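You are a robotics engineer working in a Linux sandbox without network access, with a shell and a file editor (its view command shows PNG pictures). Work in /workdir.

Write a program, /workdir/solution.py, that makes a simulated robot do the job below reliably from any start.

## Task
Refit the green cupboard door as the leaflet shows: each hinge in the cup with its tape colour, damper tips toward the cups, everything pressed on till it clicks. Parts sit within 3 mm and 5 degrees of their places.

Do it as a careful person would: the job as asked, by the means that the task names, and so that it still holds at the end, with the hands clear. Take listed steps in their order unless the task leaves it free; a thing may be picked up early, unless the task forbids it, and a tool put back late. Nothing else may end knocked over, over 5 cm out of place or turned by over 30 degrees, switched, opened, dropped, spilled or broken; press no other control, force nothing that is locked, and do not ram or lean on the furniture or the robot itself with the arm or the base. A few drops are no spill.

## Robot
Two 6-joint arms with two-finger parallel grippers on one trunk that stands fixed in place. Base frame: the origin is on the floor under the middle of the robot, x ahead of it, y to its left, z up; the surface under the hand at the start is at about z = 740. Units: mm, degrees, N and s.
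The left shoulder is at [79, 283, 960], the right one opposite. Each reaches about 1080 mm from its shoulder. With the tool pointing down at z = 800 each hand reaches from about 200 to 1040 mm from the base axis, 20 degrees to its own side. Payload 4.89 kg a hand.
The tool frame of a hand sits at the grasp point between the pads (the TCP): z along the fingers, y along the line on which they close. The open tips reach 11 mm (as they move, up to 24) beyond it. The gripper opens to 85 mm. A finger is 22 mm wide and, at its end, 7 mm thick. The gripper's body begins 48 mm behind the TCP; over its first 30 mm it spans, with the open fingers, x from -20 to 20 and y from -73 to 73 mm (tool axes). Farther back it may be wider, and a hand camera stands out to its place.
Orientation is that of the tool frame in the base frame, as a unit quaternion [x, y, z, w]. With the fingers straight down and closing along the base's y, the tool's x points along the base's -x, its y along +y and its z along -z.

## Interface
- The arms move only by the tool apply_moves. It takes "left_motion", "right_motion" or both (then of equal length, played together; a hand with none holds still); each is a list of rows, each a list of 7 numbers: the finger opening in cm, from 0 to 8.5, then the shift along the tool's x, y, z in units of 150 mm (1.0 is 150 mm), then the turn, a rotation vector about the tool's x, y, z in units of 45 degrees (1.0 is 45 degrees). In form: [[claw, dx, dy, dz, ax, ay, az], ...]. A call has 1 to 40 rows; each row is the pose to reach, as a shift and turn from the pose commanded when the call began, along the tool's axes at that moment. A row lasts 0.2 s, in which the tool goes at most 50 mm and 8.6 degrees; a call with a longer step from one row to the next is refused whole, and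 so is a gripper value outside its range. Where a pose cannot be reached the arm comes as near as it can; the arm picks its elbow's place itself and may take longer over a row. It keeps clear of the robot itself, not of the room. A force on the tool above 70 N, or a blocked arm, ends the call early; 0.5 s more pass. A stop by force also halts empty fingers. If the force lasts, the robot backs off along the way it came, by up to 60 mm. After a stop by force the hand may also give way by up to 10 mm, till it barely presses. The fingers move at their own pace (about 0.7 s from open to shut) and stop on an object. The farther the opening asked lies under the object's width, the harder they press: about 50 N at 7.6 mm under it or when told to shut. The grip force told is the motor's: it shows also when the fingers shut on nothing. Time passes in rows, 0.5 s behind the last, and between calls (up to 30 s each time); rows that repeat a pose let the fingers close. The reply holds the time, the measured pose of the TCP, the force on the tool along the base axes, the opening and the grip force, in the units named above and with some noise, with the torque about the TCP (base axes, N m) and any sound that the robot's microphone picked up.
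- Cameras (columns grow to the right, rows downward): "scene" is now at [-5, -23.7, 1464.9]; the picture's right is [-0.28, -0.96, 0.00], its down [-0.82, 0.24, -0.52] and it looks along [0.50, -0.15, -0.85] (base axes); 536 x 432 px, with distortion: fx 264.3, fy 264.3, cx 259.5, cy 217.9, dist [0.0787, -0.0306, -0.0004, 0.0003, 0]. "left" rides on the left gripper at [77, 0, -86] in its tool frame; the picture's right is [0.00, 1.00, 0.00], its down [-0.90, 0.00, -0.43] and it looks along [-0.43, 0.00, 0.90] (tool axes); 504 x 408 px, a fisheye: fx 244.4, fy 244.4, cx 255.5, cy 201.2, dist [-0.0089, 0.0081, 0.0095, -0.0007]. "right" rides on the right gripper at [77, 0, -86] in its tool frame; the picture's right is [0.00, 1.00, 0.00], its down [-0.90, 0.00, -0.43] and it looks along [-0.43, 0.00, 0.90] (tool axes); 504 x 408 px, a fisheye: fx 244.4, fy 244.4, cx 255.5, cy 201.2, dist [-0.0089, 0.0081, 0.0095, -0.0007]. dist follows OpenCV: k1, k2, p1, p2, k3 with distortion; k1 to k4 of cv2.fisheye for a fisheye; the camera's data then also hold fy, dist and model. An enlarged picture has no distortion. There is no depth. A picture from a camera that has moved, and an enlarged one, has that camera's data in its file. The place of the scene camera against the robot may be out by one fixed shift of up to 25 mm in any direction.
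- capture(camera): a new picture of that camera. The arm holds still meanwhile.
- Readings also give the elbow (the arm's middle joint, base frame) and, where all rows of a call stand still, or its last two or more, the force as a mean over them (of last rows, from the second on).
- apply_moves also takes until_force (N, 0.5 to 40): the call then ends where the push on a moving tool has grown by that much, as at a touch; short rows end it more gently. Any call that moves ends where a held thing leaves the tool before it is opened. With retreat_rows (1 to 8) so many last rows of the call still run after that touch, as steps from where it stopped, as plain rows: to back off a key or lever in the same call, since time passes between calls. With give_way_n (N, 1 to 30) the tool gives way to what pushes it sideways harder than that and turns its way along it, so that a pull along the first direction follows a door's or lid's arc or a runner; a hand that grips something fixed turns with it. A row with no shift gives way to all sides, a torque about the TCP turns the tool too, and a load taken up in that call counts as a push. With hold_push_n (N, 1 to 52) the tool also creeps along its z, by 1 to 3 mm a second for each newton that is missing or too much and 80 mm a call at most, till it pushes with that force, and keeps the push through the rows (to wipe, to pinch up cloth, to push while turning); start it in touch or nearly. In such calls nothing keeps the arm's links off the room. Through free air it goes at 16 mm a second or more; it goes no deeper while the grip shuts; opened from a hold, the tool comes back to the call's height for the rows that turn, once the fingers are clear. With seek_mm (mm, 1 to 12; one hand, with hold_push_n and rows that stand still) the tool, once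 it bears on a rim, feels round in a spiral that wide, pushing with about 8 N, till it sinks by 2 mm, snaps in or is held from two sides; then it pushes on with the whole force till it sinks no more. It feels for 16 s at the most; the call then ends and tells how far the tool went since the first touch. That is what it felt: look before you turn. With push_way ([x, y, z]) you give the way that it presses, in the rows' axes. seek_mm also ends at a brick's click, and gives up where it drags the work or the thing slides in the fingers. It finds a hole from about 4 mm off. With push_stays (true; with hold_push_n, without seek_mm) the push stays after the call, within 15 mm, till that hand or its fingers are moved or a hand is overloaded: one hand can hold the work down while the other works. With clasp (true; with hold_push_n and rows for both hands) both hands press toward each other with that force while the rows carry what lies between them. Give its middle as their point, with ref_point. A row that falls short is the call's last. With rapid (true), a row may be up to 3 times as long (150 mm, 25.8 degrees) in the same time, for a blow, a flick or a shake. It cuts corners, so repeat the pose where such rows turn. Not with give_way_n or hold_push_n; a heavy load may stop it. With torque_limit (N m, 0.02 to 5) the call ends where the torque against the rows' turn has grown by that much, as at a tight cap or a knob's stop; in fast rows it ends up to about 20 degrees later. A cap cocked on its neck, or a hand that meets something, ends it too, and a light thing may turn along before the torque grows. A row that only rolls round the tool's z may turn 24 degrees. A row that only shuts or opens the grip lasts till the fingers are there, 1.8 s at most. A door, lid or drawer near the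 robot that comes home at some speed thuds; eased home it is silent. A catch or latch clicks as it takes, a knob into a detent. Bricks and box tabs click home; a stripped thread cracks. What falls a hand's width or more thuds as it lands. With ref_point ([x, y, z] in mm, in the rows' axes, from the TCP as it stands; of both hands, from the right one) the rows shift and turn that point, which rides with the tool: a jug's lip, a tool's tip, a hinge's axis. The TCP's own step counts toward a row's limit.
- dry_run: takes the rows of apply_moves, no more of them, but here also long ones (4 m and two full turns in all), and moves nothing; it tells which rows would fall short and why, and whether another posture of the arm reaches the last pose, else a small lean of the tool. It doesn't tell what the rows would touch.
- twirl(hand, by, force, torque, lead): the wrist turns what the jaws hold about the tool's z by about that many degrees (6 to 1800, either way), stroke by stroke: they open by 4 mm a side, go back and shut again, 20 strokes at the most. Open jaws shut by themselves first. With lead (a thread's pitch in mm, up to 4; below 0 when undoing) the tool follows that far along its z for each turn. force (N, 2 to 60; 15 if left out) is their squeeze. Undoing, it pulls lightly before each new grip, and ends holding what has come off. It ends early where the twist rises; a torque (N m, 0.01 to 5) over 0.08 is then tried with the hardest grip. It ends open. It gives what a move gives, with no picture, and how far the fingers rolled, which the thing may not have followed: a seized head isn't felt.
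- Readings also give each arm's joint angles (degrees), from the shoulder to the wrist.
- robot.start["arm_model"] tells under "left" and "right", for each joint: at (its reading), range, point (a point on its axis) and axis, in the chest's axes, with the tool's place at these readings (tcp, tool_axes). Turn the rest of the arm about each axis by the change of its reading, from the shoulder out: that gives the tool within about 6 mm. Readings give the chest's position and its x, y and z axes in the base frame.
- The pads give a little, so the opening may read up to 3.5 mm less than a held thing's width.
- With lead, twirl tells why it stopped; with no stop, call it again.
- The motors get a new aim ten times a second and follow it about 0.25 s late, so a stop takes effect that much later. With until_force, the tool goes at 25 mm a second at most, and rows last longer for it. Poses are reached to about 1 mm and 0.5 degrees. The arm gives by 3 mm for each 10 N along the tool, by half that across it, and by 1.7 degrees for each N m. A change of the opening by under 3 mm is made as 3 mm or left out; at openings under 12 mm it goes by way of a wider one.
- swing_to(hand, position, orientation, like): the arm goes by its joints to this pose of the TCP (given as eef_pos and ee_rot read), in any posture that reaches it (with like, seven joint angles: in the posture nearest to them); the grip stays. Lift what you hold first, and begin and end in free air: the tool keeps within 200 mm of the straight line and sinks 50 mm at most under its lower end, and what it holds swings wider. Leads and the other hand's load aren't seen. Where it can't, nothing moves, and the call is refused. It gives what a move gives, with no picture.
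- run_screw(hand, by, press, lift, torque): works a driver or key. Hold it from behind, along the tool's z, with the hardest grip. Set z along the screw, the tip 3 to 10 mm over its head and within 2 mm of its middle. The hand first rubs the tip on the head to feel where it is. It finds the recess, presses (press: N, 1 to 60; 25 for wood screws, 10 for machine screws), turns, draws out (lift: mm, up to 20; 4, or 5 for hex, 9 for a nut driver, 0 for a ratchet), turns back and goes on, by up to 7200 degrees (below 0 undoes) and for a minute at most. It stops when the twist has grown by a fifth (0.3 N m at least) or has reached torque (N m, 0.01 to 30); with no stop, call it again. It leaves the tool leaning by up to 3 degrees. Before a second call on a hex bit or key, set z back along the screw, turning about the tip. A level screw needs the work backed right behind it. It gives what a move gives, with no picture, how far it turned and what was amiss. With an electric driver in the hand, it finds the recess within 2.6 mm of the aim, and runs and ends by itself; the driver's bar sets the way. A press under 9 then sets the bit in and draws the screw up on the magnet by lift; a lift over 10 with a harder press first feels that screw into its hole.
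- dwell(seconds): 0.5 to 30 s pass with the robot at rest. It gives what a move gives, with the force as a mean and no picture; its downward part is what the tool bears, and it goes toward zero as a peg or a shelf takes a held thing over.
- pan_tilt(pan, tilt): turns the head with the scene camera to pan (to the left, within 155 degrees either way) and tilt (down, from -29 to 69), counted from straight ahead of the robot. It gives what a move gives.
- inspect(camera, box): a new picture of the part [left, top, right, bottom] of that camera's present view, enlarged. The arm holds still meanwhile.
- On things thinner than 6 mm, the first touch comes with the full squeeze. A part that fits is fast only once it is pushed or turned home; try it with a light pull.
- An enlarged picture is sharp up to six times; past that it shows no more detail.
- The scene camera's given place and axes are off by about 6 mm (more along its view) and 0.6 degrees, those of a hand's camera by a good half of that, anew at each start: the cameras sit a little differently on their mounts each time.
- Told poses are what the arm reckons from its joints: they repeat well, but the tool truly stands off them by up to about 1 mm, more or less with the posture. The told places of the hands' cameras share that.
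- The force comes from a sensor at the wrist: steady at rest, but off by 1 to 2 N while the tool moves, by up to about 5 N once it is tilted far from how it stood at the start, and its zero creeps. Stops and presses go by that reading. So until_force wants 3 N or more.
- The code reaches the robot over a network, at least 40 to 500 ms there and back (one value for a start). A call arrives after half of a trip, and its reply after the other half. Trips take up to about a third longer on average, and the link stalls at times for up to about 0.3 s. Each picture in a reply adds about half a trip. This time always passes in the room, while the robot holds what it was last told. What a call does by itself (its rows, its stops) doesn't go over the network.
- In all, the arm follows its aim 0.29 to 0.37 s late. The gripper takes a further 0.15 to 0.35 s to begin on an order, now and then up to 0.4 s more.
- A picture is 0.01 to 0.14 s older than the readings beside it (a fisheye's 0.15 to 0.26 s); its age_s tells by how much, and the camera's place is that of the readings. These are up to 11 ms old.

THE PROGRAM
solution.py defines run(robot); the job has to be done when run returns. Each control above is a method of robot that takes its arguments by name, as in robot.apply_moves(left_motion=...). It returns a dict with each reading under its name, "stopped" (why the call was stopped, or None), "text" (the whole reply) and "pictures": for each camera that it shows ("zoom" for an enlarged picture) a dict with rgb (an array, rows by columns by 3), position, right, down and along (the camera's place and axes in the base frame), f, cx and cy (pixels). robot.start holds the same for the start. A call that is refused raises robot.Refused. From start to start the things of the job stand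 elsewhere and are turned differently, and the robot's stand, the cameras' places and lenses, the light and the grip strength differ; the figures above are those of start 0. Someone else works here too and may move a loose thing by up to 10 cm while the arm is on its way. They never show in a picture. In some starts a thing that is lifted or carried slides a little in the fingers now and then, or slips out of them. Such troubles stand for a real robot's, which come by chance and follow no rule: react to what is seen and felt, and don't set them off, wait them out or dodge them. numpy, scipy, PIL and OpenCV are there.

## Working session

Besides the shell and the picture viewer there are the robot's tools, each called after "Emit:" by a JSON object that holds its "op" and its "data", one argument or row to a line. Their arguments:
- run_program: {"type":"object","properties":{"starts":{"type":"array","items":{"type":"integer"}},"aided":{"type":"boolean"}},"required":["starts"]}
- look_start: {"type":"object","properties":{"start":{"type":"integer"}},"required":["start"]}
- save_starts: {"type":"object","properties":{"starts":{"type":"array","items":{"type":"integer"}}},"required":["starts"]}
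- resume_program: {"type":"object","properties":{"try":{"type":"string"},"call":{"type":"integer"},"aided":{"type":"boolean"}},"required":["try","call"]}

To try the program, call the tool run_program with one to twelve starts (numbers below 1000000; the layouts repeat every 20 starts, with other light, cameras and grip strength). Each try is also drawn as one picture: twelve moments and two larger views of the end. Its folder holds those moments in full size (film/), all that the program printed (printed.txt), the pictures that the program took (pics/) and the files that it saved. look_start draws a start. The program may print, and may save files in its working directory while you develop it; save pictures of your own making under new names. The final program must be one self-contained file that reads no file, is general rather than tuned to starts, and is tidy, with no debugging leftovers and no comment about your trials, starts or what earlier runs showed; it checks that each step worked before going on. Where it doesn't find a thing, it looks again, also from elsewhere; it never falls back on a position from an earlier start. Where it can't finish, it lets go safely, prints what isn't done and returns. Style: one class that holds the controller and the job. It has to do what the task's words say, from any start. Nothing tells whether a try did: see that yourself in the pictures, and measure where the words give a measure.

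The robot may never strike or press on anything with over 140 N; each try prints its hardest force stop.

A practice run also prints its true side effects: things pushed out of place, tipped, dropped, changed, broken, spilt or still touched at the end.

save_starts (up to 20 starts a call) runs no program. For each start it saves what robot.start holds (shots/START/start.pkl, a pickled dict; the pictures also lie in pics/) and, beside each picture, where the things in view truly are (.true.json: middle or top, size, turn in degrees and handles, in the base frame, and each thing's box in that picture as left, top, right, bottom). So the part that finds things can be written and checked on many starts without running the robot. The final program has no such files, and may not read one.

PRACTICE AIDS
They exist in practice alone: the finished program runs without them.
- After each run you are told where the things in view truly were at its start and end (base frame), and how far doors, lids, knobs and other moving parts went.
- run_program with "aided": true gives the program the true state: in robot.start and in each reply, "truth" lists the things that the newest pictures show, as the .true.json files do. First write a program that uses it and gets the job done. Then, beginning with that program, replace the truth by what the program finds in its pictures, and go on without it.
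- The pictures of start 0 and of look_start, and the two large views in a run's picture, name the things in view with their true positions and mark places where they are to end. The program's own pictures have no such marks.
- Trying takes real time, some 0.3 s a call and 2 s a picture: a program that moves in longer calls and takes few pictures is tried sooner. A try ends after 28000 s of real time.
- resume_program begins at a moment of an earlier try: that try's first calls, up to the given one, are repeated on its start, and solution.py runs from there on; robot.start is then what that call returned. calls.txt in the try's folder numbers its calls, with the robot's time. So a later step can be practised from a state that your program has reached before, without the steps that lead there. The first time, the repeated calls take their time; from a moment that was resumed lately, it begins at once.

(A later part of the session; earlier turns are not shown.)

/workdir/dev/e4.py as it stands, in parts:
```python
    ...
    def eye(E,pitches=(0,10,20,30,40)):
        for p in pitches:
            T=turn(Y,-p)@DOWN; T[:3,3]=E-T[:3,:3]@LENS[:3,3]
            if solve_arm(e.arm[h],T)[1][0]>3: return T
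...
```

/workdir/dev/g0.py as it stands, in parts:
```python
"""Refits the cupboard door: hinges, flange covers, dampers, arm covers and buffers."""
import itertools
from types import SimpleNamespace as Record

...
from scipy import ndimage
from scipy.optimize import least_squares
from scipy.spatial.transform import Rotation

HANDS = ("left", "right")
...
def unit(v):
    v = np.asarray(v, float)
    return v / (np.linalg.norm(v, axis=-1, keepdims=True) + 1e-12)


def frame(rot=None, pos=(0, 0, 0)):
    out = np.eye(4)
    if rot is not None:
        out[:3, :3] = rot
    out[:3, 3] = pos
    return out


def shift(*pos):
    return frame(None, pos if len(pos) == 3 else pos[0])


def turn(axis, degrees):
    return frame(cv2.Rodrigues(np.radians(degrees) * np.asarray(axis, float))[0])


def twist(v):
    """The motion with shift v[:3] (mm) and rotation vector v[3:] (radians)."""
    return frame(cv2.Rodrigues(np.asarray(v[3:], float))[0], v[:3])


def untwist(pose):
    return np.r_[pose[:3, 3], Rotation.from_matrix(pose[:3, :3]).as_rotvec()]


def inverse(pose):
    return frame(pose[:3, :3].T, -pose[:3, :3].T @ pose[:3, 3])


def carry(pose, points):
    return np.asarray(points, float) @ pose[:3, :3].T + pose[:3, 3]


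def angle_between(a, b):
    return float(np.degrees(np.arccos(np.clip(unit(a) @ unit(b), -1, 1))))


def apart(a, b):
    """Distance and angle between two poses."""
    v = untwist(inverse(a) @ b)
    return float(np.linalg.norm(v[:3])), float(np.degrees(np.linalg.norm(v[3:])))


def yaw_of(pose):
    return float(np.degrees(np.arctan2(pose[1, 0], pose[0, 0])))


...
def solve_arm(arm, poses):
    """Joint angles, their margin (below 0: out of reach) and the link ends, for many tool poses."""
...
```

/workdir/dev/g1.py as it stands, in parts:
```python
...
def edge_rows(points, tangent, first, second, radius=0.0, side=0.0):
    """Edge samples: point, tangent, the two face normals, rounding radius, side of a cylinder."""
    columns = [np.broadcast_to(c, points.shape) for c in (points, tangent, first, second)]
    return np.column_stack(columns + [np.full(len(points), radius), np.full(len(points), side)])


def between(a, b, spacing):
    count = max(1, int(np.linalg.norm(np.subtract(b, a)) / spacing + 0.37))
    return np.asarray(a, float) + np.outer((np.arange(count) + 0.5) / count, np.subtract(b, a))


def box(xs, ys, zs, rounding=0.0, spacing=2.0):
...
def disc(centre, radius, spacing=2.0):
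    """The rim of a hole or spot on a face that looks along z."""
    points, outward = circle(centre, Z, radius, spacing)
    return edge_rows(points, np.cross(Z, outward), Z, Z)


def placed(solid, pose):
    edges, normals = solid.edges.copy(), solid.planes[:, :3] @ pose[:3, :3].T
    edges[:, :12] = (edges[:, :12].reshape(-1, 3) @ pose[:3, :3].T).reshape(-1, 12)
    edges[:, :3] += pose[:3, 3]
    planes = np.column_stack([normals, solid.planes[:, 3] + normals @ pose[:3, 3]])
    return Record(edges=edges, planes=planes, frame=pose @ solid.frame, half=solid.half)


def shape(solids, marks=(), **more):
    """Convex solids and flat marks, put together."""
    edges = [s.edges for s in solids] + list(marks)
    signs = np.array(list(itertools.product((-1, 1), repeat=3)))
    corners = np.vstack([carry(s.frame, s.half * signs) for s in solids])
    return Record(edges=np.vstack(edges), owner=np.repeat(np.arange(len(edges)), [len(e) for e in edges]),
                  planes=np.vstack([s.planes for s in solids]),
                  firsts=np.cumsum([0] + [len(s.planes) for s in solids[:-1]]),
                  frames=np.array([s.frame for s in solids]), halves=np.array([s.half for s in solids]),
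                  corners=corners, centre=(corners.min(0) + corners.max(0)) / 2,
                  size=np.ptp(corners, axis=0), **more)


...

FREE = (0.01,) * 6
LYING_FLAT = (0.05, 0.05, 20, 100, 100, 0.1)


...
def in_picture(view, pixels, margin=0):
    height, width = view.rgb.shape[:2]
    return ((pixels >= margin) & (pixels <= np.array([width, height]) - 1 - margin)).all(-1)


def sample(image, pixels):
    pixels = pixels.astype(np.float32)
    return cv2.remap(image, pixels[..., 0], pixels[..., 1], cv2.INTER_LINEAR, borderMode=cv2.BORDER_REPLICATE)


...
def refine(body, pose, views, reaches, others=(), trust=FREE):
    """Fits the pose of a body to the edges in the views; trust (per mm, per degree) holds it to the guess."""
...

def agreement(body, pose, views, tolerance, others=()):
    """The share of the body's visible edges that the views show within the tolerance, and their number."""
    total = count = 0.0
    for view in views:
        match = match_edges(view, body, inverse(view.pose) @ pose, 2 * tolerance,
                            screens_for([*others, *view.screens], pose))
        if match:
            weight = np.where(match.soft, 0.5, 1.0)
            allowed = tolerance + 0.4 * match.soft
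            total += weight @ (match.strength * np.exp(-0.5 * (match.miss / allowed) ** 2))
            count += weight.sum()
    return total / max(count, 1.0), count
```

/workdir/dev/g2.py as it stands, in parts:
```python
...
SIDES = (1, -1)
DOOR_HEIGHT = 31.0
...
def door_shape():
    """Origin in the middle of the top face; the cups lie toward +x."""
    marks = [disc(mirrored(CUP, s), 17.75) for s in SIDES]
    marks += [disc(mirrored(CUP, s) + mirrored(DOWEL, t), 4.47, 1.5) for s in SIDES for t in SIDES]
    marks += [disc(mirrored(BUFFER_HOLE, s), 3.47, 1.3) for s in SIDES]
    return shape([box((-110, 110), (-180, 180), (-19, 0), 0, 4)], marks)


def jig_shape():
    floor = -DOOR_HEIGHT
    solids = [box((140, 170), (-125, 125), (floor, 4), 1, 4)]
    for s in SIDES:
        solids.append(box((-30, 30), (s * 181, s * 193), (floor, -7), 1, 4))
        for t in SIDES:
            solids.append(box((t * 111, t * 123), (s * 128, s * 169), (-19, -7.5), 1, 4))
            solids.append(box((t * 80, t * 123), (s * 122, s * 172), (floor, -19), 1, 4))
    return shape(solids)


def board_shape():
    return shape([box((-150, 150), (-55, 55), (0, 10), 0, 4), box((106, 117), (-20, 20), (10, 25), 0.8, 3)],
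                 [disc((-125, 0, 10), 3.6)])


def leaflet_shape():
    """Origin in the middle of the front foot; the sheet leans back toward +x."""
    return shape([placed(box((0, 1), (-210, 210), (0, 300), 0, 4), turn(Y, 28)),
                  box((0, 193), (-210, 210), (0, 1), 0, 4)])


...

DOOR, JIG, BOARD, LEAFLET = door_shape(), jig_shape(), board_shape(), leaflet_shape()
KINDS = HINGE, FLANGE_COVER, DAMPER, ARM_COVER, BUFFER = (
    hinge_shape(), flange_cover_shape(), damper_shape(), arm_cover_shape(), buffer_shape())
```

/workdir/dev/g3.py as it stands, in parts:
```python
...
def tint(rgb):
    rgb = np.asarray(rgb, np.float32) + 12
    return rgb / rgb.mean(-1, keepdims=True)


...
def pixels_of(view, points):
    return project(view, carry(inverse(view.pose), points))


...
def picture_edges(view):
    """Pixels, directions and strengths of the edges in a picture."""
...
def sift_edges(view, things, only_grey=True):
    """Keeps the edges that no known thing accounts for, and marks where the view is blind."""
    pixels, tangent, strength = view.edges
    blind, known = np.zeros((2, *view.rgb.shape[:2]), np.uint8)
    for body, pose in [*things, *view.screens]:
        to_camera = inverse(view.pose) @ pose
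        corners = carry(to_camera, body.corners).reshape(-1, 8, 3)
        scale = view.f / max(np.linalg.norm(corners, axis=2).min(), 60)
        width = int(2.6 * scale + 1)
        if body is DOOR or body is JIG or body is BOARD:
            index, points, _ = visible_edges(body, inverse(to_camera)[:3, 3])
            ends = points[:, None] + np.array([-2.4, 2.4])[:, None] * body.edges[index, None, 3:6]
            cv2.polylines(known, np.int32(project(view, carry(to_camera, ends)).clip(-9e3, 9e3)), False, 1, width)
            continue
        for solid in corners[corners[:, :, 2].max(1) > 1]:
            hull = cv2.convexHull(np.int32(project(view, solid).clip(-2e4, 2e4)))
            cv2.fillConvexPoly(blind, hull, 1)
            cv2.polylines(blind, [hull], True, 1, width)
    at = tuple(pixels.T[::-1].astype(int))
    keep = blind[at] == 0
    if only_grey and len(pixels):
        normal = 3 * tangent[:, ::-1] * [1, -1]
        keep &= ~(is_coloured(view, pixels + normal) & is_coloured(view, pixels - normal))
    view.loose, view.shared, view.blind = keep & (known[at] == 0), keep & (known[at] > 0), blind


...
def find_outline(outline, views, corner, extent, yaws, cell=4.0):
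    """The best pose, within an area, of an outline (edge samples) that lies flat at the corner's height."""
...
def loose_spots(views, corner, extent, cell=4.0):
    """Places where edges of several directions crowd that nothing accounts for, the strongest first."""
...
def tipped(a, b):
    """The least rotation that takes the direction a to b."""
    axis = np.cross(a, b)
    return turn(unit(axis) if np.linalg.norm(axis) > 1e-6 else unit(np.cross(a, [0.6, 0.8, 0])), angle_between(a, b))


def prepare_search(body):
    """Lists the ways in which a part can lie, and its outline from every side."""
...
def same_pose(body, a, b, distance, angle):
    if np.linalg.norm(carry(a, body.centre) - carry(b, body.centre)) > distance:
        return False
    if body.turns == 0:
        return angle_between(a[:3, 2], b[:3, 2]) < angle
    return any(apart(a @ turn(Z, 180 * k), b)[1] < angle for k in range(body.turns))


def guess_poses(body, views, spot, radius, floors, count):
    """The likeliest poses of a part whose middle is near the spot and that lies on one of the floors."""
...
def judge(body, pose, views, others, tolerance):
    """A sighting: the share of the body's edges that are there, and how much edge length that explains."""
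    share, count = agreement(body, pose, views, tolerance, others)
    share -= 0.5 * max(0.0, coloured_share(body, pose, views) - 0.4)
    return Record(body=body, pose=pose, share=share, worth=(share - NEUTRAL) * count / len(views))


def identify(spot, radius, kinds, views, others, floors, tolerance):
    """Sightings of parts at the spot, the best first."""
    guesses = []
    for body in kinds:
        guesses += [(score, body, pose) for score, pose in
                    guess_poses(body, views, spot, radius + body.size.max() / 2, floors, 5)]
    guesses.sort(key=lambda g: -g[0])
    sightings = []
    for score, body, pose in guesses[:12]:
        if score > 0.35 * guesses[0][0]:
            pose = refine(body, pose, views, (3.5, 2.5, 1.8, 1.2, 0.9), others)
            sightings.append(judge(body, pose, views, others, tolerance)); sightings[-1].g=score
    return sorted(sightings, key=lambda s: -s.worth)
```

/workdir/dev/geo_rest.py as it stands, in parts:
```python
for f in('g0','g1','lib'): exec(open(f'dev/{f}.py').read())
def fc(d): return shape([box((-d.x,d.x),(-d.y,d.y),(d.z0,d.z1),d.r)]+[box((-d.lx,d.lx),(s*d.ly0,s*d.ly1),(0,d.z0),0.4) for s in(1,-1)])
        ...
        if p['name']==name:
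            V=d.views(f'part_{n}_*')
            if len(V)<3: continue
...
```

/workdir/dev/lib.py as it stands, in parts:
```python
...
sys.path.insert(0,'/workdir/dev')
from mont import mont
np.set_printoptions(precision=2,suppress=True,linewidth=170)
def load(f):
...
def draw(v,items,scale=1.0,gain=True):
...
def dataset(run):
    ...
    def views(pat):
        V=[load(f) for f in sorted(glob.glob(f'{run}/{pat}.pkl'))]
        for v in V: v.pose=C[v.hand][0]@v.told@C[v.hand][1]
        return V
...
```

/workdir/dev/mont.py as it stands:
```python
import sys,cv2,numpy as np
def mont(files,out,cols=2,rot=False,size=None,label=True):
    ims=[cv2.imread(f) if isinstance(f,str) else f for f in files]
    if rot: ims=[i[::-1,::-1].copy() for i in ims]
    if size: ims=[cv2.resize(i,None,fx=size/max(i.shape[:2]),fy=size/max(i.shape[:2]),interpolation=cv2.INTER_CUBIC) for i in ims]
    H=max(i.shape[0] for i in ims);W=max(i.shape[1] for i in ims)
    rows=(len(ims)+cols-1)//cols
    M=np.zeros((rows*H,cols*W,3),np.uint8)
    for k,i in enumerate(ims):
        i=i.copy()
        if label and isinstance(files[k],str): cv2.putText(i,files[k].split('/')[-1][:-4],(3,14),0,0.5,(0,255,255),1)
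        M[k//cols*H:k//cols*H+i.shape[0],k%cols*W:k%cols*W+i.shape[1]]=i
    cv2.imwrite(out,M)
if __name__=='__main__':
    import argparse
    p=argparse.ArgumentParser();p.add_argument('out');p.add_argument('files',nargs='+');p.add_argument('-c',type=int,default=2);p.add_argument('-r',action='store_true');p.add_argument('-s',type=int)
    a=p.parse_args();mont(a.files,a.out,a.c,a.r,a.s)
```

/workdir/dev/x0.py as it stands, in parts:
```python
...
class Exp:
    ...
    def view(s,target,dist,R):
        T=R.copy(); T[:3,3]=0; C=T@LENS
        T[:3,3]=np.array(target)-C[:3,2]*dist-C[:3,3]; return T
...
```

```bash
cd /workdir; python3 - <<'E'
s=open('dev/g2.py').read()
a=s.index("def jig_shape"); b=s.index("def board_shape")
s=s[:a]+'''def jig_shape():
    """The rail and the stops round the door, in the door's frame."""
    solids, screws = [box((140, 170), (-125, 125), (-DOOR_HEIGHT, 4), 1, 4)], []
    for s in SIDES:
        solids.append(box((-30, 30), (s * 181.2, s * 193.1), (-DOOR_HEIGHT, -7.6), 1, 4))
        screws.append(disc((155, s * 60, 4.3), 3.8))
        for t in SIDES:
            solids.append(box((t * 111.2, t * 123), (s * 128, s * 168), (-19, -7.6), 1, 4))
            solids.append(box((t * 80, t * 123.2), (s * 120, s * 172.5), (-DOOR_HEIGHT, -19), 1, 4))
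            screws.append(disc((t * 18.2, s * 187.2, -7.3), 3.7))
    return shape(solids, screws)


'''+s[b:]
s=s.replace("DOOR, JIG, BOARD, LEAFLET = door_shape(), jig_shape(), board_shape(), leaflet_shape()","DOOR, JIG, BOARD, LEAFLET = door_shape(), jig_shape(), board_shape(), leaflet_shape()\nTABLE = shape([box((0, 900), (-1400, 0), (-25, 0), 0, 4.5)])")
open('dev/g2.py','w').write(s)
s=open('dev/g3.py').read()
s=s.replace("if body is DOOR or body is JIG or body is BOARD:","if any(body is b for b in (DOOR, JIG, BOARD, TABLE)):")
a=s.index("def identify(")
s=s[:a]+'''def polish(sighting, views, others, tolerance, tries):
    """Shakes a fitted pose a few times in case a better fit lies close by."""
    body, dice = sighting.body, np.random.default_rng(0)
    reaches = (3 * tolerance + 0.8, 3 * tolerance, 2 * tolerance, 1.5 * tolerance)
    lever = np.hypot(np.roll(body.size, 1), np.roll(body.size, 2)) / 2
    for _ in range(tries):
        shake = twist(dice.normal(size=6) * np.r_[0.8, 0.8, 1.2, 1.8 / lever])
        pose = sighting.pose @ shift(body.centre) @ shake @ shift(-body.centre)
        rival = judge(body, refine(body, pose, views, reaches, others, NEARBY), views, others, tolerance)
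        sighting = max(sighting, rival, key=lambda s: s.worth)
    return sighting


def identify(spot, kinds, views, others, floors, tolerance):
    """The part that best accounts for the edges at a spot."""
    guesses = [(score, body, pose) for body in kinds
               for score, pose in guess_poses(body, views, spot, body.size.max() / 2, floors, 5)]
    guesses.sort(key=lambda g: -g[0])
    sightings = []
    for score, body, pose in guesses[:12]:
        if score > max(6, 0.5 * guesses[0][0]):
            pose = refine(body, pose, views, (1.3 * body.cell, body.cell, 1.3, 1.0, 1.7 * tolerance), others, NEARBY)
            sightings.append(judge(body, pose, views, others, tolerance))
    sightings.sort(key=lambda s: -s.worth)
    leaders = [s for k, s in enumerate(sightings) if s.worth > 0.4 * sightings[0].worth
               and not any(t.body is s.body and same_pose(s.body, s.pose, t.pose, 5, 25) for t in sightings[:k])]
    return max((polish(s, views, others, tolerance, 6) for s in leaders[:3]), key=lambda s: s.worth, default=None)
'''
open('dev/g3.py','w').write(s)
s=open('dev/g1.py').read()
s=s.replace("FREE = (0.01,) * 6\n","FREE = (0.01,) * 6\nNEARBY = (0.25, 0.25, 0.25, 0.06, 0.06, 0.06)\n")
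open('dev/g1.py','w').write(s)
E
cat > dev/t_find.py <<'E'
for f in('g0','g1','g2','g3','lib'): exec(open(f'dev/{f}.py').read())
for b in KINDS: prepare_search(b)
def setup(s):
  d=dataset(s); V=d.views('sur_*'); d.grey={}
  for h in HANDS:
    g=d.grey[h]=np.median(np.concatenate([tint(v.rgb[::8,::8]).reshape(-1,3) for v in V if v.hand==h]),axis=0)
    for v in V:
        if v.hand==h: v.grey=g; v.edges=picture_edges(v)
  known=[(DOOR,shift(d.D)),(JIG,shift(d.D))]
  TO=np.vstack([edge_rows(between((0,0,0),(500,0,0),8),X,Z,Z),edge_rows(between((0,0,0),(0,-700,0),8),Y,Z,Z)])
  for body,outline,corner,extent,yaws in [(TABLE,TO,[-330,330,-31],[210,200],np.arange(-3,3,.5)),(BOARD,BOARD.edges[(BOARD.edges[:,2]==10)&(BOARD.owner==0)][::3],[-100,150,-21],[260,280],np.arange(-40,40,1.5)),(BOARD,BOARD.edges[(BOARD.edges[:,2]==10)&(BOARD.owner==0)][::3],[-100,-430,-21],[260,280],np.arange(-40,40,1.5))]+[(LEAFLET,edge_rows(between((0,-210,0),(0,210,0),6),Y,Z,Z),[180,y,-31],[170,w],np.arange(-30,30,1.)) for y,w in((-280,560),(-850,350))]:
    for v in V: sift_edges(v,known,False)
    sc,P=find_outline(outline,V,d.D+corner,extent,yaws)
    if body is BOARD: P=P@shift(0,0,-10)
    known.append((body,refine(body,P,V,(4,3,2,1),trust=LYING_FLAT)))
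    if body is TABLE: print('table',round(sc,2),known[-1][1][:3,3]-d.D); d.table=known[-1][1]
  for v in V: sift_edges(v,known)
  return d,V,known
def truthof(d,s):
    c=carry(s.pose,s.body.centre); p=min(d.parts,key=lambda p:np.linalg.norm(p['centre']-c))
    return '%s e=%.1f tilt %d/%d yaw %.0f'%(p['name'],np.linalg.norm(p['centre']-c),p['tilt'],angle_between(s.pose[:3,2],Z),(yaw_of(s.pose)-p['yaw']-90+90)%180-90)
if __name__=='__main__':
 for s in map(int,sys.argv[1:]):
  d,V,known=setup(s); found=[]; t0=time.time()
  near=[(b,p) for b,p in known if b is not LEAFLET and b is not TABLE]
  for i,q in enumerate(loose_spots(V,d.D+[-230,-560,-19],[560,1040])):
    if any((np.abs(carry(inverse(f.pose),q)-f.body.centre)<f.body.size/2+8).all() for f in found): continue
    r=carry(inverse(d.table),q)
    if r[0]<3 or r[1]>-3: continue
    if len(found)==10: break
    W=[v for v in V if in_picture(v,pixels_of(v,q),15)]; t=time.time()
    if not W: continue
    S=identify(q,[b for b in KINDS if b is not HINGE or sum(f.body is b for f in found)<2],W,near,[740,750],.5)
    if not S: print(i,'none'); continue
    print(i,len(W),'%s sh %.2f w %.1f'%(S.body.name,S.share,S.worth),truthof(d,S),'%.1fs'%(time.time()-t),end='')
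    if S.share>.5:
        found.append(S); known.append((S.body,S.pose))
        for v in V: sift_edges(v,known)
        c=carry(S.pose,S.body.centre); n=int(np.argmin([np.linalg.norm(p['centre']-c) for p in d.parts])); C=d.views(f'part_{n}_*'); t=time.time()
        for v in C: v.grey=d.grey[v.hand]; v.edges=picture_edges(v); sift_edges(v,near)
        S=identify(c,KINDS if S.body is HINGE else KINDS[1:],C,near,[740,750],.3)
        if S: print(' || %s sh %.2f w %.1f'%(S.body.name,S.share,S.worth),truthof(d,S)[-26:],'%.1fs'%(time.time()-t),end='')
    print()
  print(s,time.time()-t0)
E
python3 dev/t_find.py 20 22 & python3 dev/t_find.py 21 25 > /tmp/o; wait; cat /tmp/o
```

```text
table 0.57 [-184.59  409.26  -30.95]
0 4 hinge sh 0.62 w 79.2 yellow taped hinge e=1.1 tilt 23/22 yaw -4 3.1s || hinge sh 0.74 w 139.9 ge e=1.6 tilt 23/23 yaw -4 2.1s
1 2 hinge sh 0.73 w 133.3 blue taped hinge e=1.1 tilt 0/0 yaw 0 1.7s || hinge sh 0.75 w 138.6 hinge e=0.5 tilt 0/0 yaw 0 2.7s
3 4 buffer sh 0.61 w 20.4 door buffer e=0.3 tilt 90/87 yaw -49 2.0s || buffer sh 0.81 w 34.5 er e=0.4 tilt 90/89 yaw -1 1.3s
4 3 buffer sh 0.72 w 27.6 door buffer e=0.7 tilt 90/88 yaw -15 1.1s || buffer sh 0.79 w 34.3 er e=0.8 tilt 90/89 yaw 34 1.7s
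5 2 arm cover sh 0.59 w 21.1 hinge damper e=9.6 tilt 0/19 yaw -0 1.2s || damper sh 0.79 w 60.4 amper e=1.3 tilt 0/0 yaw 0 2.0s
6 2 damper sh 0.63 w 35.8 hinge damper e=0.7 tilt 25/24 yaw -0 1.2s || damper sh 0.78 w 49.8 er e=0.6 tilt 25/25 yaw -0 1.7s
7 none
8 none
9 2 flange cover sh 0.73 w 38.2 flange cover e=2.1 tilt 0/16 yaw 1 1.6s || flange cover sh 0.80 w 47.8 cover e=0.3 tilt 0/9 yaw 0 1.9s
11 2 flange cover sh 0.58 w 25.3 flange cover e=2.0 tilt 9/0 yaw 2 1.1s || flange cover sh 0.84 w 54.8 over e=0.7 tilt 9/8 yaw -0 1.9s
18 3 arm cover sh 0.80 w 40.1 arm cover e=0.5 tilt 25/25 yaw -0 1.3s || arm cover sh 0.92 w 50.4 ver e=0.7 tilt 25/25 yaw 0 1.9s
20 3 arm cover sh 0.74 w 35.9 arm cover e=0.1 tilt 0/0 yaw 0 1.3s || arm cover sh 0.87 w 47.0 over e=0.2 tilt 0/0 yaw -0 1.8s
20 39.14623761177063
table 0.57 [-184.56  409.7   -31.03]
0 4 buffer sh 0.62 w 20.1 door buffer e=1.0 tilt 90/89 yaw 24 2.9s || buffer sh 0.75 w 31.4 fer e=0.9 tilt 90/90 yaw 9 1.4s
1 none
2 3 hinge sh 0.71 w 118.0 yellow taped hinge e=0.8 tilt 9/9 yaw -0 2.2s || hinge sh 0.71 w 127.3 inge e=0.7 tilt 9/9 yaw -0 2.4s
4 2 hinge sh 0.61 w 91.8 blue taped hinge e=0.9 tilt 0/0 yaw -0 1.6s || hinge sh 0.66 w 105.0 hinge e=0.8 tilt 0/0 yaw 0 2.6s
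5 3 damper sh 0.46 w 11.1 hinge damper e=1.1 tilt 0/2 yaw 2 2.0s
6 3 damper sh 0.64 w 37.0 hinge damper e=0.9 tilt 0/0 yaw 0 1.9s || damper sh 0.82 w 60.9 mper e=0.7 tilt 0/0 yaw -0 2.1s
7 none
9 3 flange cover sh 0.59 w 26.7 flange cover e=2.7 tilt 0/4 yaw 0 1.6s || flange cover sh 0.77 w 47.3 over e=0.4 tilt 0/1 yaw -0 2.0s
12 2 flange cover sh 0.56 w 23.1 flange cover e=6.9 tilt 8/24 yaw -3 1.2s || flange cover sh 0.77 w 50.3 cover e=0.6 tilt 8/7 yaw 1 1.7s
13 none
16 3 arm cover sh 0.76 w 36.2 arm cover e=0.4 tilt 0/2 yaw 0 1.3s || arm cover sh 0.91 w 52.2 over e=0.5 tilt 0/1 yaw -0 2.1s
18 2 arm cover sh 0.81 w 42.8 arm cover e=1.1 tilt 0/3 yaw -0 1.2s || arm cover sh 0.88 w 49.3 over e=0.6 tilt 0/2 yaw -0 1.6s
29 none
30 2 flange cover sh 0.57 w 32.5 yellow taped hinge e=266.3 tilt 9/107 yaw 26 1.3s
33 5 flange cover sh 0.66 w 3.2 door buffer e=185.3 tilt 90/11 yaw -7 2.1s
22 45.13388681411743
table 0.59 [-209.84  410.87  -30.98]
0 2 hinge sh 0.73 w 135.0 yellow taped hinge e=1.4 tilt 9/8 yaw 0 1.9s || hinge sh 0.65 w 103.0 inge e=2.1 tilt 9/9 yaw -0 2.8s
2 2 hinge sh 0.71 w 127.9 blue taped hinge e=1.5 tilt 9/10 yaw 1 1.6s || hinge sh 0.70 w 124.1 hinge e=0.5 tilt 9/9 yaw 0 2.8s
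4 6 buffer sh 0.39 w 0.7 door buffer e=4.2 tilt 90/5 yaw 87 2.9s
5 2 flange cover sh 0.57 w 24.4 door buffer e=53.3 tilt 90/19 yaw -49 1.4s || flange cover sh 0.73 w 22.7 e=37.2 tilt 90/169 yaw -49 2.1s
6 3 damper sh 0.59 w 30.5 hinge damper e=1.5 tilt 0/1 yaw -1 1.7s || damper sh 0.71 w 48.8 mper e=0.9 tilt 0/0 yaw -1 2.2s
8 4 damper sh 0.62 w 30.6 hinge damper e=1.7 tilt 90/93 yaw 11 3.0s || damper sh 0.82 w 67.7 er e=0.5 tilt 90/90 yaw 11 2.5s
10 none
11 none
12 4 flange cover sh 0.59 w 24.6 flange cover e=5.5 tilt 0/25 yaw 0 2.3s || flange cover sh 0.85 w 61.6 cover e=0.9 tilt 0/2 yaw 0 2.0s
14 2 arm cover sh 0.86 w 42.3 arm cover e=0.3 tilt 0/6 yaw -1 1.3s || arm cover sh 0.83 w 42.3 over e=1.2 tilt 0/1 yaw -0 1.7s
15 2 flange cover sh 0.50 w 16.4 door buffer e=39.7 tilt 90/8 yaw -50 1.2s || flange cover sh 0.78 w 23.8  e=38.1 tilt 90/10 yaw -49 1.9s
16 2 arm cover sh 0.78 w 36.2 arm cover e=3.7 tilt 0/7 yaw -1 0.9s || arm cover sh 0.91 w 52.6 over e=0.4 tilt 0/0 yaw -0 1.8s
17 3 flange cover sh 0.51 w 19.5 flange cover e=7.5 tilt 0/176 yaw -0 2.0s || flange cover sh 0.73 w 44.2 cover e=1.1 tilt 0/2 yaw 0 1.9s
21 46.277589082717896
table 0.55 [-184.76  409.34  -31.03]
0 2 hinge sh 0.67 w 108.9 blue taped hinge e=4.1 tilt 9/8 yaw 1 1.6s || hinge sh 0.76 w 149.1 hinge e=0.8 tilt 9/8 yaw 1 2.5s
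2 2 buffer sh 0.59 w 17.9 door buffer e=0.7 tilt 90/90 yaw 35 1.5s || buffer sh 0.83 w 36.6 r e=0.4 tilt 90/89 yaw -55 1.8s
3 2 buffer sh 0.66 w 24.5 door buffer e=0.5 tilt 90/93 yaw 36 2.3s || buffer sh 0.86 w 41.1 er e=0.5 tilt 90/90 yaw -5 2.0s
4 2 hinge sh 0.59 w 83.8 yellow taped hinge e=0.3 tilt 9/9 yaw 1 2.0s || hinge sh 0.70 w 123.6 hinge e=0.1 tilt 9/9 yaw 1 2.6s
6 3 damper sh 0.52 w 18.9 hinge damper e=0.6 tilt 0/1 yaw -0 1.7s || damper sh 0.80 w 56.8 mper e=0.5 tilt 0/0 yaw -0 1.9s
7 2 arm cover sh 0.75 w 40.1 arm cover e=1.0 tilt 0/8 yaw 1 1.6s || arm cover sh 0.93 w 53.7 over e=0.8 tilt 0/0 yaw -0 1.9s
10 2 arm cover sh 0.73 w 33.6 arm cover e=2.4 tilt 0/8 yaw -0 1.2s || arm cover sh 0.93 w 53.1 over e=0.6 tilt 0/0 yaw -0 1.6s
12 4 flange cover sh 0.56 w 20.6 flange cover e=4.2 tilt 9/17 yaw 3 1.9s || flange cover sh 0.75 w 44.7 over e=1.9 tilt 9/10 yaw 1 1.6s
14 none
16 4 damper sh 0.61 w 28.0 hinge damper e=0.6 tilt 0/1 yaw -0 2.7s || damper sh 0.81 w 58.9 mper e=0.5 tilt 0/0 yaw -0 2.2s
20 3 flange cover sh 0.61 w 26.0 flange cover e=1.1 tilt 0/3 yaw 0 1.3s || flange cover sh 0.79 w 53.6 cover e=0.4 tilt 0/1 yaw 0 1.2s
25 40.03790020942688
```

```bash
cd /workdir; cat > /tmp/v.py <<'E'
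__name__='x'; exec(open('dev/t_find.py').read())
d,V,known=setup(20); near=known[:2]+known[3:5]; out=[]
for n,p in enumerate(d.parts):
    if p['name']=='flange cover':
        C=d.views(f'part_{n}_*')
        for v in C: v.grey=d.grey[v.hand]; v.edges=picture_edges(v); sift_edges(v,near)
        S=identify(np.array(p['centre']),[FLANGE_COVER],C,near,[740,750],.3); print(S.share,truthof(d,S),S.pose[2,3])
        P=shift(*p['centre'][:2],740)@turn(Z,p['yaw']+90); P=refine(FLANGE_COVER,P,C,(1.5,1,.6),near,(.05,.05,.05,100,100,.1)); print('flat',agreement(FLANGE_COVER,P,C,.3,near),P[2,3])
        out+=[draw(v,[(FLANGE_COVER,S.pose)],1.25) for v in C]
mont(out,'/tmp/c.png',3)
E
python3 /tmp/v.py
```

```text
table 0.57 [-184.59  409.26  -30.95]
0.8008928009811654 flange cover e=0.6 tilt 0/0 yaw 0 739.8401536002083
flat (np.float64(0.796586513217206), np.float64(375.0)) 739.902741179083
0.8445022923666599 flange cover e=0.7 tilt 9/8 yaw -0 745.7208414455467
flat (np.float64(0.4512686406836012), np.float64(358.0)) 741.5104040625207
```

View /tmp/c.png

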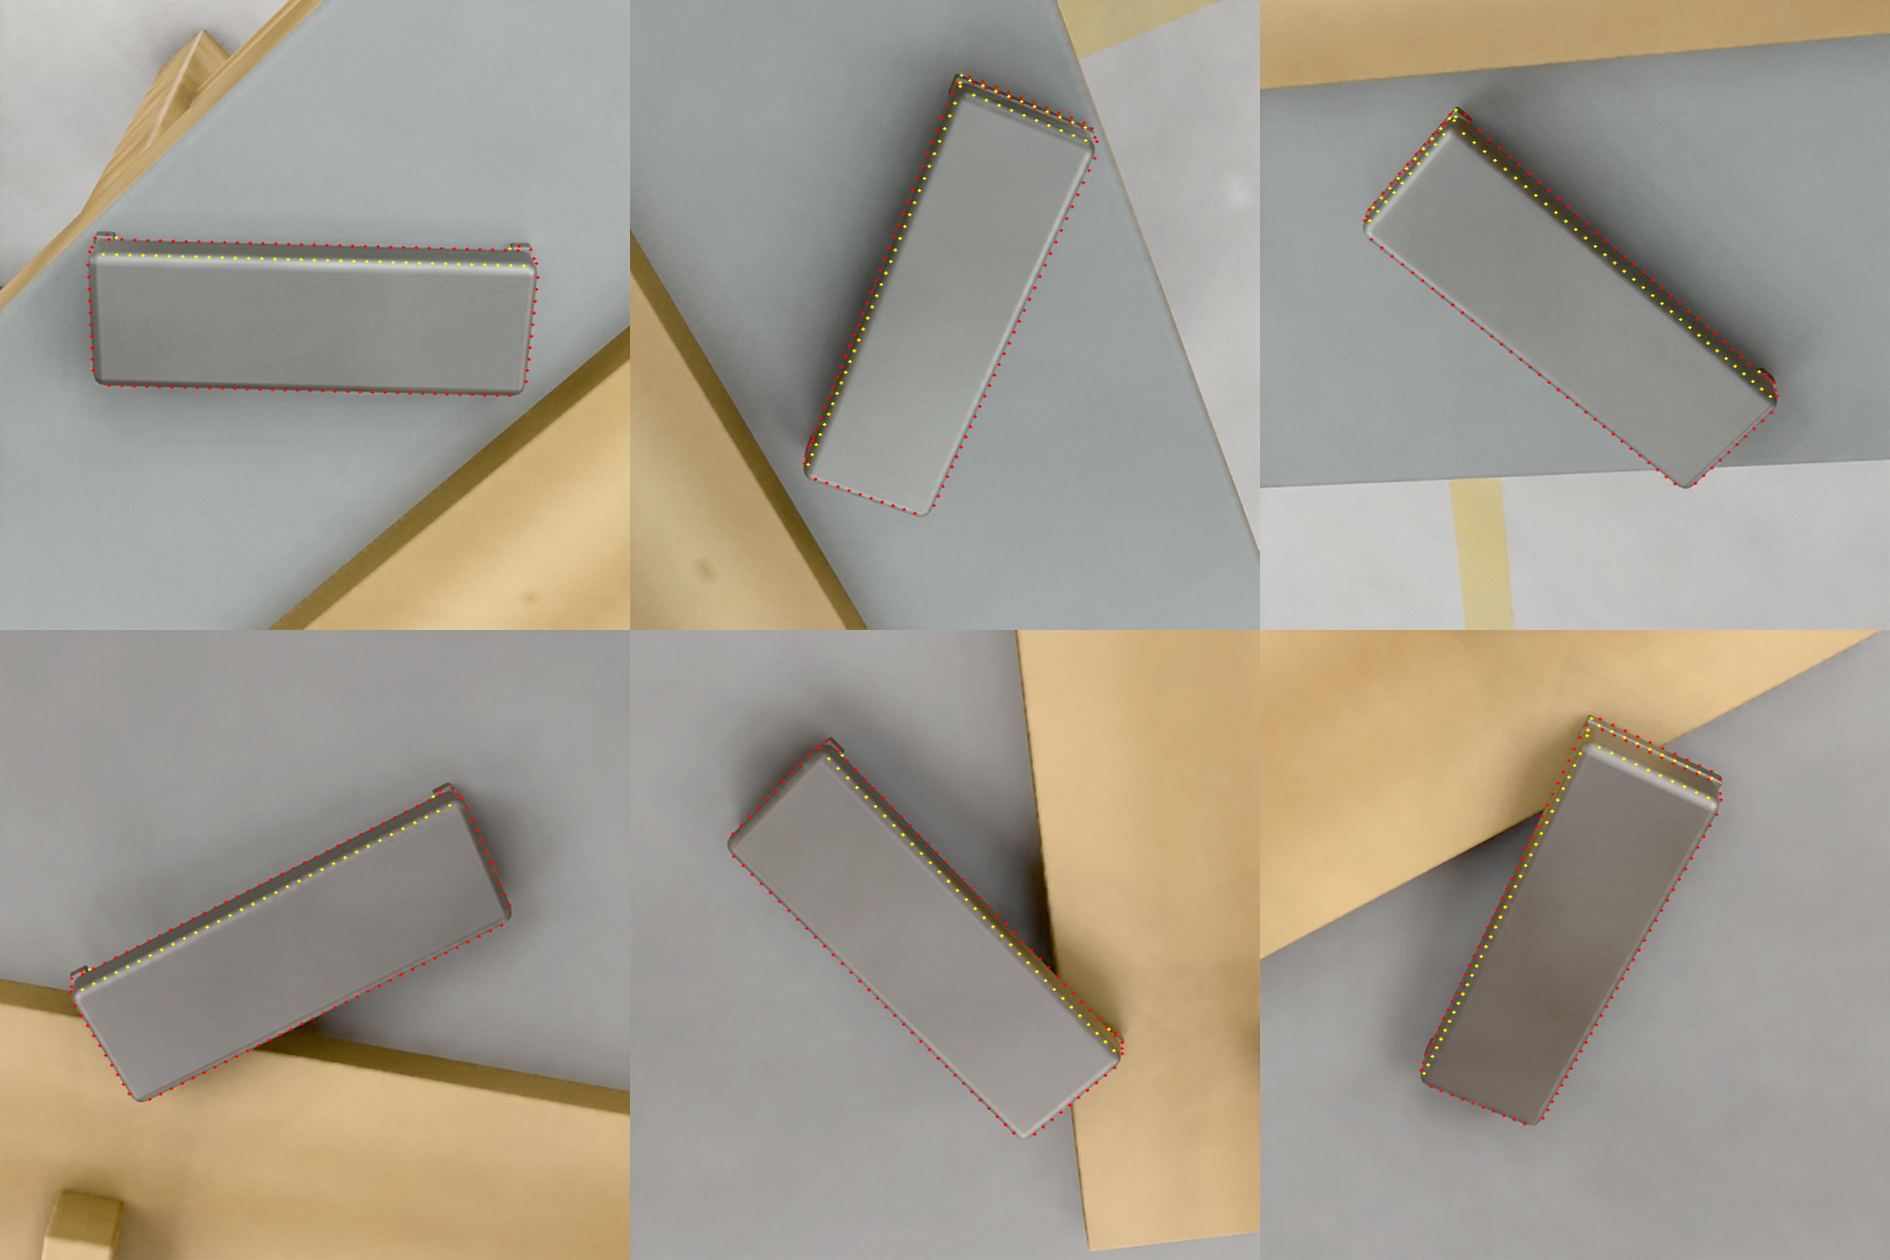

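```bash
cd /workdir; python3 - <<'E'
s=open('dev/g0.py').read()
s=s.replace("import itertools\n","import functools\nimport itertools\n").replace("from scipy.optimize import least_squares\n","")
open('dev/g0.py','w').write(s)
s=open('dev/lib.py').read()
s=s.replace("from mont import mont","from mont import mont\nfrom scipy.optimize import least_squares")
open('dev/lib.py','w').write(s)
s=open('dev/g1.py').read()
s=s.replace('''def placed(solid, pose):
    edges, normals = solid.edges.copy(), solid.planes[:, :3] @ pose[:3, :3].T
    edges[:, :12] = (edges[:, :12].reshape(-1, 3) @ pose[:3, :3].T).reshape(-1, 12)
    edges[:, :3] += pose[:3, 3]
    planes = np.column_stack([normals, solid.planes[:, 3] + normals @ pose[:3, 3]])
    return Record(edges=edges, planes=planes, frame=pose @ solid.frame, half=solid.half)
''','''def placed_edges(rows, pose):
    directions = (rows[:, 3:12].reshape(-1, 3) @ pose[:3, :3].T).reshape(-1, 9)
    return np.column_stack([carry(pose, rows[:, :3]), directions, rows[:, 12:]])


def placed(solid, pose):
    normals = solid.planes[:, :3] @ pose[:3, :3].T
    planes = np.column_stack([normals, solid.planes[:, 3] + normals @ pose[:3, 3]])
    return Record(edges=placed_edges(solid.edges, pose), planes=planes, frame=pose @ solid.frame, half=solid.half)
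''')
s=s.replace("""size=np.ptp(corners, axis=0), **more)
""","""size=np.ptp(corners, axis=0), solids=solids, marks=marks, **more)


def joined(things):
    \"\"\"One shape out of several (shape, pose) pairs.\"\"\"
    return shape([placed(solid, pose) for body, pose in things for solid in body.solids],
                 [placed_edges(mark, pose) for body, pose in things for mark in body.marks])
""")
s=s.replace('''            total += weight @ (match.strength * np.exp(-0.5 * (match.miss / allowed) ** 2))
''','''            support = match.strength * np.exp(-0.5 * (match.miss / allowed) ** 2)
            if discount:
                borrowed = sample(view.known, match.found[None])[0] > 0
                support = np.where(borrowed, np.minimum(support, discount), support)
            total += weight @ support
''').replace("def agreement(body, pose, views, tolerance, others=()):","def agreement(body, pose, views, tolerance, others=(), discount=None):")
open('dev/g1.py','w').write(s)
s=open('dev/g3.py').read()
s=s.replace("view.loose, view.shared, view.blind = keep & (known[at] == 0), keep & (known[at] > 0), blind","view.loose, view.shared = keep & (known[at] == 0), keep & (known[at] > 0)\n    view.known, view.blind = known, blind")
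s=s.replace("agreement(body, pose, views, tolerance, others)\n    share -=","agreement(body, pose, views, tolerance, others, 0.5)\n    share -=")
s=s.replace('''        sighting = max(sighting, rival, key=lambda s: s.worth)
    return sighting
''','''        sighting = max(sighting, rival, key=lambda s: s.worth)
    up = sighting.pose[2, :3]
    face = np.rint(up) if body.turns else unit(up * [1, 1, 0])
    if angle_between(up, face) < 14 and np.abs(face).max() == np.abs(face).sum() and body is not HINGE:
        pose = sighting.pose @ shift(body.centre) @ tipped(face, up) @ shift(-body.centre)
        trust = np.r_[NEARBY[:3], np.where(face, 0.06, 100)]
        level = judge(body, refine(body, pose, views, reaches, others, trust), views, others, tolerance)
        if level.share > sighting.share - 0.04:
            return level
    return sighting
''').replace("    face = np.rint(up) if body.turns else unit(up * [1, 1, 0])\n    if angle_between(up, face) < 14 and np.abs(face).max() == np.abs(face).sum() and body is not HINGE:","    face = np.sign(up) * (np.abs(up) == np.abs(up).max())\n    if angle_between(up, face) < 14 and body is not HINGE and body is not BUFFER:")
open('dev/g3.py','w').write(s)
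E
cat > dev/g4.py <<'E'


# ---------------------------------------------------------------- room for the hand

FULL_OPENING = 85.0


def finger_reach(opening):
    """How far the finger tips stand out beyond the TCP."""
    return float(np.sqrt(57.5 ** 2 - (opening / 2 - 5.5) ** 2) - 33)


@functools.lru_cache(None)
def gripper_shape(opening):
    inner, tip, solids = opening / 2, finger_reach(opening), []
    for s in SIDES:
        solids += [box((-11, 11), (s * inner, s * (inner + 7.5)), (tip - 37.5, tip)),
                   box((-7.5, 7.5), (s * (inner + 7.5), s * (inner + 14)), (tip - 37, tip - 5)),
                   box((-15, 15), (s * inner, s * (inner + 32)), (tip - 62, tip - 37), spacing=50)]
    solids += [box((-22, 22), (-75, 75), (-85, -42), spacing=50), box((-41, 41), (-44, 44), (-150, -76), spacing=50),
               box((-58, 103), (-30, 30), (-116, -73), spacing=50)]
    return shape(solids)


def boxes_of(things):
    return (np.concatenate([pose @ body.frames for body, pose in things]),
            np.concatenate([body.halves for body, _ in things]))


def box_gaps(first, first_halves, second, second_halves):
    """The widest gap along any separating axis, for pairs of boxes."""
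    a, b = first[:, :3, :3].transpose(0, 2, 1), second[:, :3, :3].transpose(0, 2, 1)
    crossed = np.cross(a[:, :, None], b[:, None]).reshape(-1, 9, 3)
    length = np.linalg.norm(crossed, axis=2, keepdims=True)
    axes = np.concatenate([a, b, np.where(length > 0.01, crossed / (length + 1e-9), a[:, :1])], 1)
    extent = lambda rot, halves: (np.abs(axes @ rot.transpose(0, 2, 1)) @ halves[..., None])[..., 0]
    distance = np.abs(axes @ (first[:, :3, 3] - second[:, :3, 3])[..., None])[..., 0]
    return (distance - extent(a, first_halves) - extent(b, second_halves)).max(1)


def clearance(frames, halves, obstacles, enough):
    """The least gap, up to `enough`, between each set of moving boxes and the obstacles."""
    gaps = np.full(len(frames), float(enough))
    extent = (np.abs(frames[..., :3, :3]) @ halves[..., None])[..., 0] + enough
    low, high = frames[..., :3, 3] - extent, frames[..., :3, 3] + extent
    for other, other_half in zip(*obstacles):
        other_extent = np.abs(other[:3, :3]) @ other_half
        near = ((low < other[:3, 3] + other_extent) & (high > other[:3, 3] - other_extent)).all(2)
        sets, members = np.nonzero(near & (gaps > -1)[:, None])
        if len(sets):
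            np.minimum.at(gaps, sets, box_gaps(frames[sets, members], halves[members],
                                               np.broadcast_to(other, (len(sets), 4, 4)), other_half[None]))
    return gaps


def arm_boxes(arm, links, poses):
    """Boxes round the forearm and the three wrist housings."""
    flange = poses[:, :3, 3] - 150 * poses[:, :3, 2]
    starts, ends = links, np.concatenate([links[:, 1:], flange[:, None]], 1)
    along = unit(ends - starts)
    across = unit(np.cross(along, Z + 1e-3 * X))
    frames = np.tile(np.eye(4), (*along.shape[:2], 1, 1))
    frames[..., :3, :] = np.stack([along, across, np.cross(along, across), (starts + ends) / 2], -1)
    frames[:, 3, :3, 3] -= 30 * along[:, 3]
    lengths = np.array([arm.fore + 100, abs(arm.offset) + 100, arm.wrist + 110, arm.tool - 90])
    return frames, np.column_stack([lengths / 2, np.full((4, 2), 50)])


def room(arm, poses, opening, obstacles, load=None, enough=12):
    """For tool poses: the gap to the obstacles, and the margin of the arm's reach."""
    joints, margin, links = solve_arm(arm, poses)
    frames, halves = boxes_of([(gripper_shape(round(opening)), np.eye(4))] + ([load] if load else []))
    arm_frames, arm_halves = arm_boxes(arm, links, poses)
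    frames = np.concatenate([poses[:, None] @ frames, arm_frames], 1)
    gaps = np.full(len(poses), -1.0)
    gaps[margin > 0] = clearance(frames[margin > 0], np.vstack([halves, arm_halves]), obstacles, enough)
    return gaps, margin


def glide(arm, a, b, step=35.0, turn_step=7.0):
    """Tool poses on the straight way from a to b, along which the last joint turns evenly."""
    first, last = solve_arm(arm, [a, b])[0][:, 5]
    axis, angle = unit(np.cross(a[:3, 2], b[:3, 2])), angle_between(a[:3, 2], b[:3, 2])
    count = int(max(apart(a, b)[0] / step, apart(a, b)[1] / turn_step)) + 1
    while True:
        shares = np.arange(1, count + 1) / count
        poses = [frame((turn(axis, angle * k) @ a)[:3, :3], a[:3, 3] + (b[:3, 3] - a[:3, 3]) * k) for k in shares]
        rolls = solve_arm(arm, poses)[0][:, 5]
        poses = [p @ turn(Z, arm.side * (roll - first - (last - first) * k)) for p, k, roll in zip(poses, shares, rolls)]
        worst = max(apart(p, q)[1] for p, q in zip([a] + poses, poses))
        if worst <= turn_step or count > 300:
            return poses if worst <= turn_step else None
        count = int(count * worst / turn_step) + 1


def line(a, b, step):
    """Poses on a short way from a to b."""
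    change = untwist(inverse(a) @ b)
    count = int(max(np.linalg.norm(change[:3]) / step, np.degrees(np.linalg.norm(change[3:])) / 4)) + 1
    return [a @ twist(change * k / count) for k in range(1, count + 1)]


# ---------------------------------------------------------------- ways to hold the parts

def face_points(*rectangles):
    """Points a millimetre apart on rectangles, each given by two opposite corners."""
    grids = [np.meshgrid(*(np.arange(a + 0.5, b) if b > a else [a] for a, b in zip(*r))) for r in rectangles]
    return np.vstack([np.stack(grid, -1).reshape(-1, 3) for grid in grids])


def list_grasps(body, axis, width, face, balance, tips, ample, final=True):
    """Grasps that close along an axis of the part; face is what the pads may touch, seen in its middle plane."""
    found = []
    for angle, flip in itertools.product(range(-180, 180, tips), (0, 180)):
        down = turn(axis, angle)[:3, :3] @ (-X if axis[2] else -Z)
        rot = frame(np.column_stack([np.cross(axis, down), axis, down])) @ turn(Z, flip)
        points = face @ rot[:3, :3]
        middle = carry(inverse(rot), balance)
        slides = np.arange(-30, 31, 3 if body is BUFFER else 5)
        for across in middle[0] + slides:
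            under = points[np.abs(points[:, 0] - across) < 11]
            depths = np.arange(3.5, min(np.ptp(under[:, 2]), 20) + 5, 2.0) if len(under) else []
            for tip in under[:, 2].min(initial=np.inf) + np.asarray(depths):
                touched = under[under[:, 2] < tip]
                if len(touched) > 0.22 * ample:
                    lever = np.abs(touched[:, 0].mean() - middle[0])
                    cost = 2.5 * max(0, 1 - len(touched) / ample) ** 2 + (lever / 22) ** 2
                    cost += 0.02 * max(0, tip - points[:, 2].max())
                    found.append((rot @ shift(across, points[0, 1], tip - finger_reach(width)), cost))
    poses, costs = map(np.array, zip(*found))
    hand = gripper_shape(round(width + 2))
    free = clearance(poses[:, None] @ hand.frames, hand.halves, boxes_of([(body, np.eye(4))]), 1) > 0.3
    keep = free & (costs < 2.2)
    return Record(poses=poses[keep], costs=costs[keep], width=width, final=final)


def prepare_grasps():
    rectangle = lambda low, high: face_points((low, high))
    HINGE.grasps = [list_grasps(HINGE, Y, 18.2, rectangle((11, 0, 5), (85, 0, 18)), (26, 0, 12), 10, 220)]
    FLANGE_COVER.grasps = [
        list_grasps(FLANGE_COVER, Y, 70, rectangle((-10, 0, 0.5), (10, 0, 9.5)), (0, 0, 6), 10, 140),
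        list_grasps(FLANGE_COVER, X, 23, rectangle((0, -33, 4), (0, 33, 9.5)), (0, 0, 6), 10, 110)]
    DAMPER.grasps = [
        list_grasps(DAMPER, Y, 25, rectangle((-13, 0, 0.5), (13, 0, 22.5)), (0, 0, 15), 10, 300),
        list_grasps(DAMPER, Z, 24.1, face_points(((-13, -12, 12), (13, 12, 12))), (0, 0, 12), 15, 300, False)]
    ARM_COVER.grasps = [
        list_grasps(ARM_COVER, Y, 25, rectangle((-13, 0, 0.5), (13, 0, 12.5)), (0, 0, 9), 10, 190)]
    BUFFER.grasps = [list_grasps(BUFFER, Y, 14, rectangle((-1.5, 0, 0), (1.5, 0, 9)), (0, 0, 4.5), 5, 27)]
E
cat > /tmp/v.py <<'E'
for f in('g0','g1','g2','g3','g4','lib'): exec(open(f'dev/{f}.py').read())
t=time.time(); prepare_grasps(); print(time.time()-t)
for b in KINDS: print(b.name,[(len(g.poses),g.costs.min().round(2)) for g in b.grasps])
E
python3 /tmp/v.py
```

```text
0.8762226104736328
hinge [(3536, np.float64(0.0))]
flange cover [(3400, np.float64(0.0)), (5384, np.float64(0.0))]
damper [(4688, np.float64(0.0)), (3232, np.float64(0.0))]
arm cover [(4072, np.float64(0.0))]
buffer [(4988, np.float64(0.0))]
```

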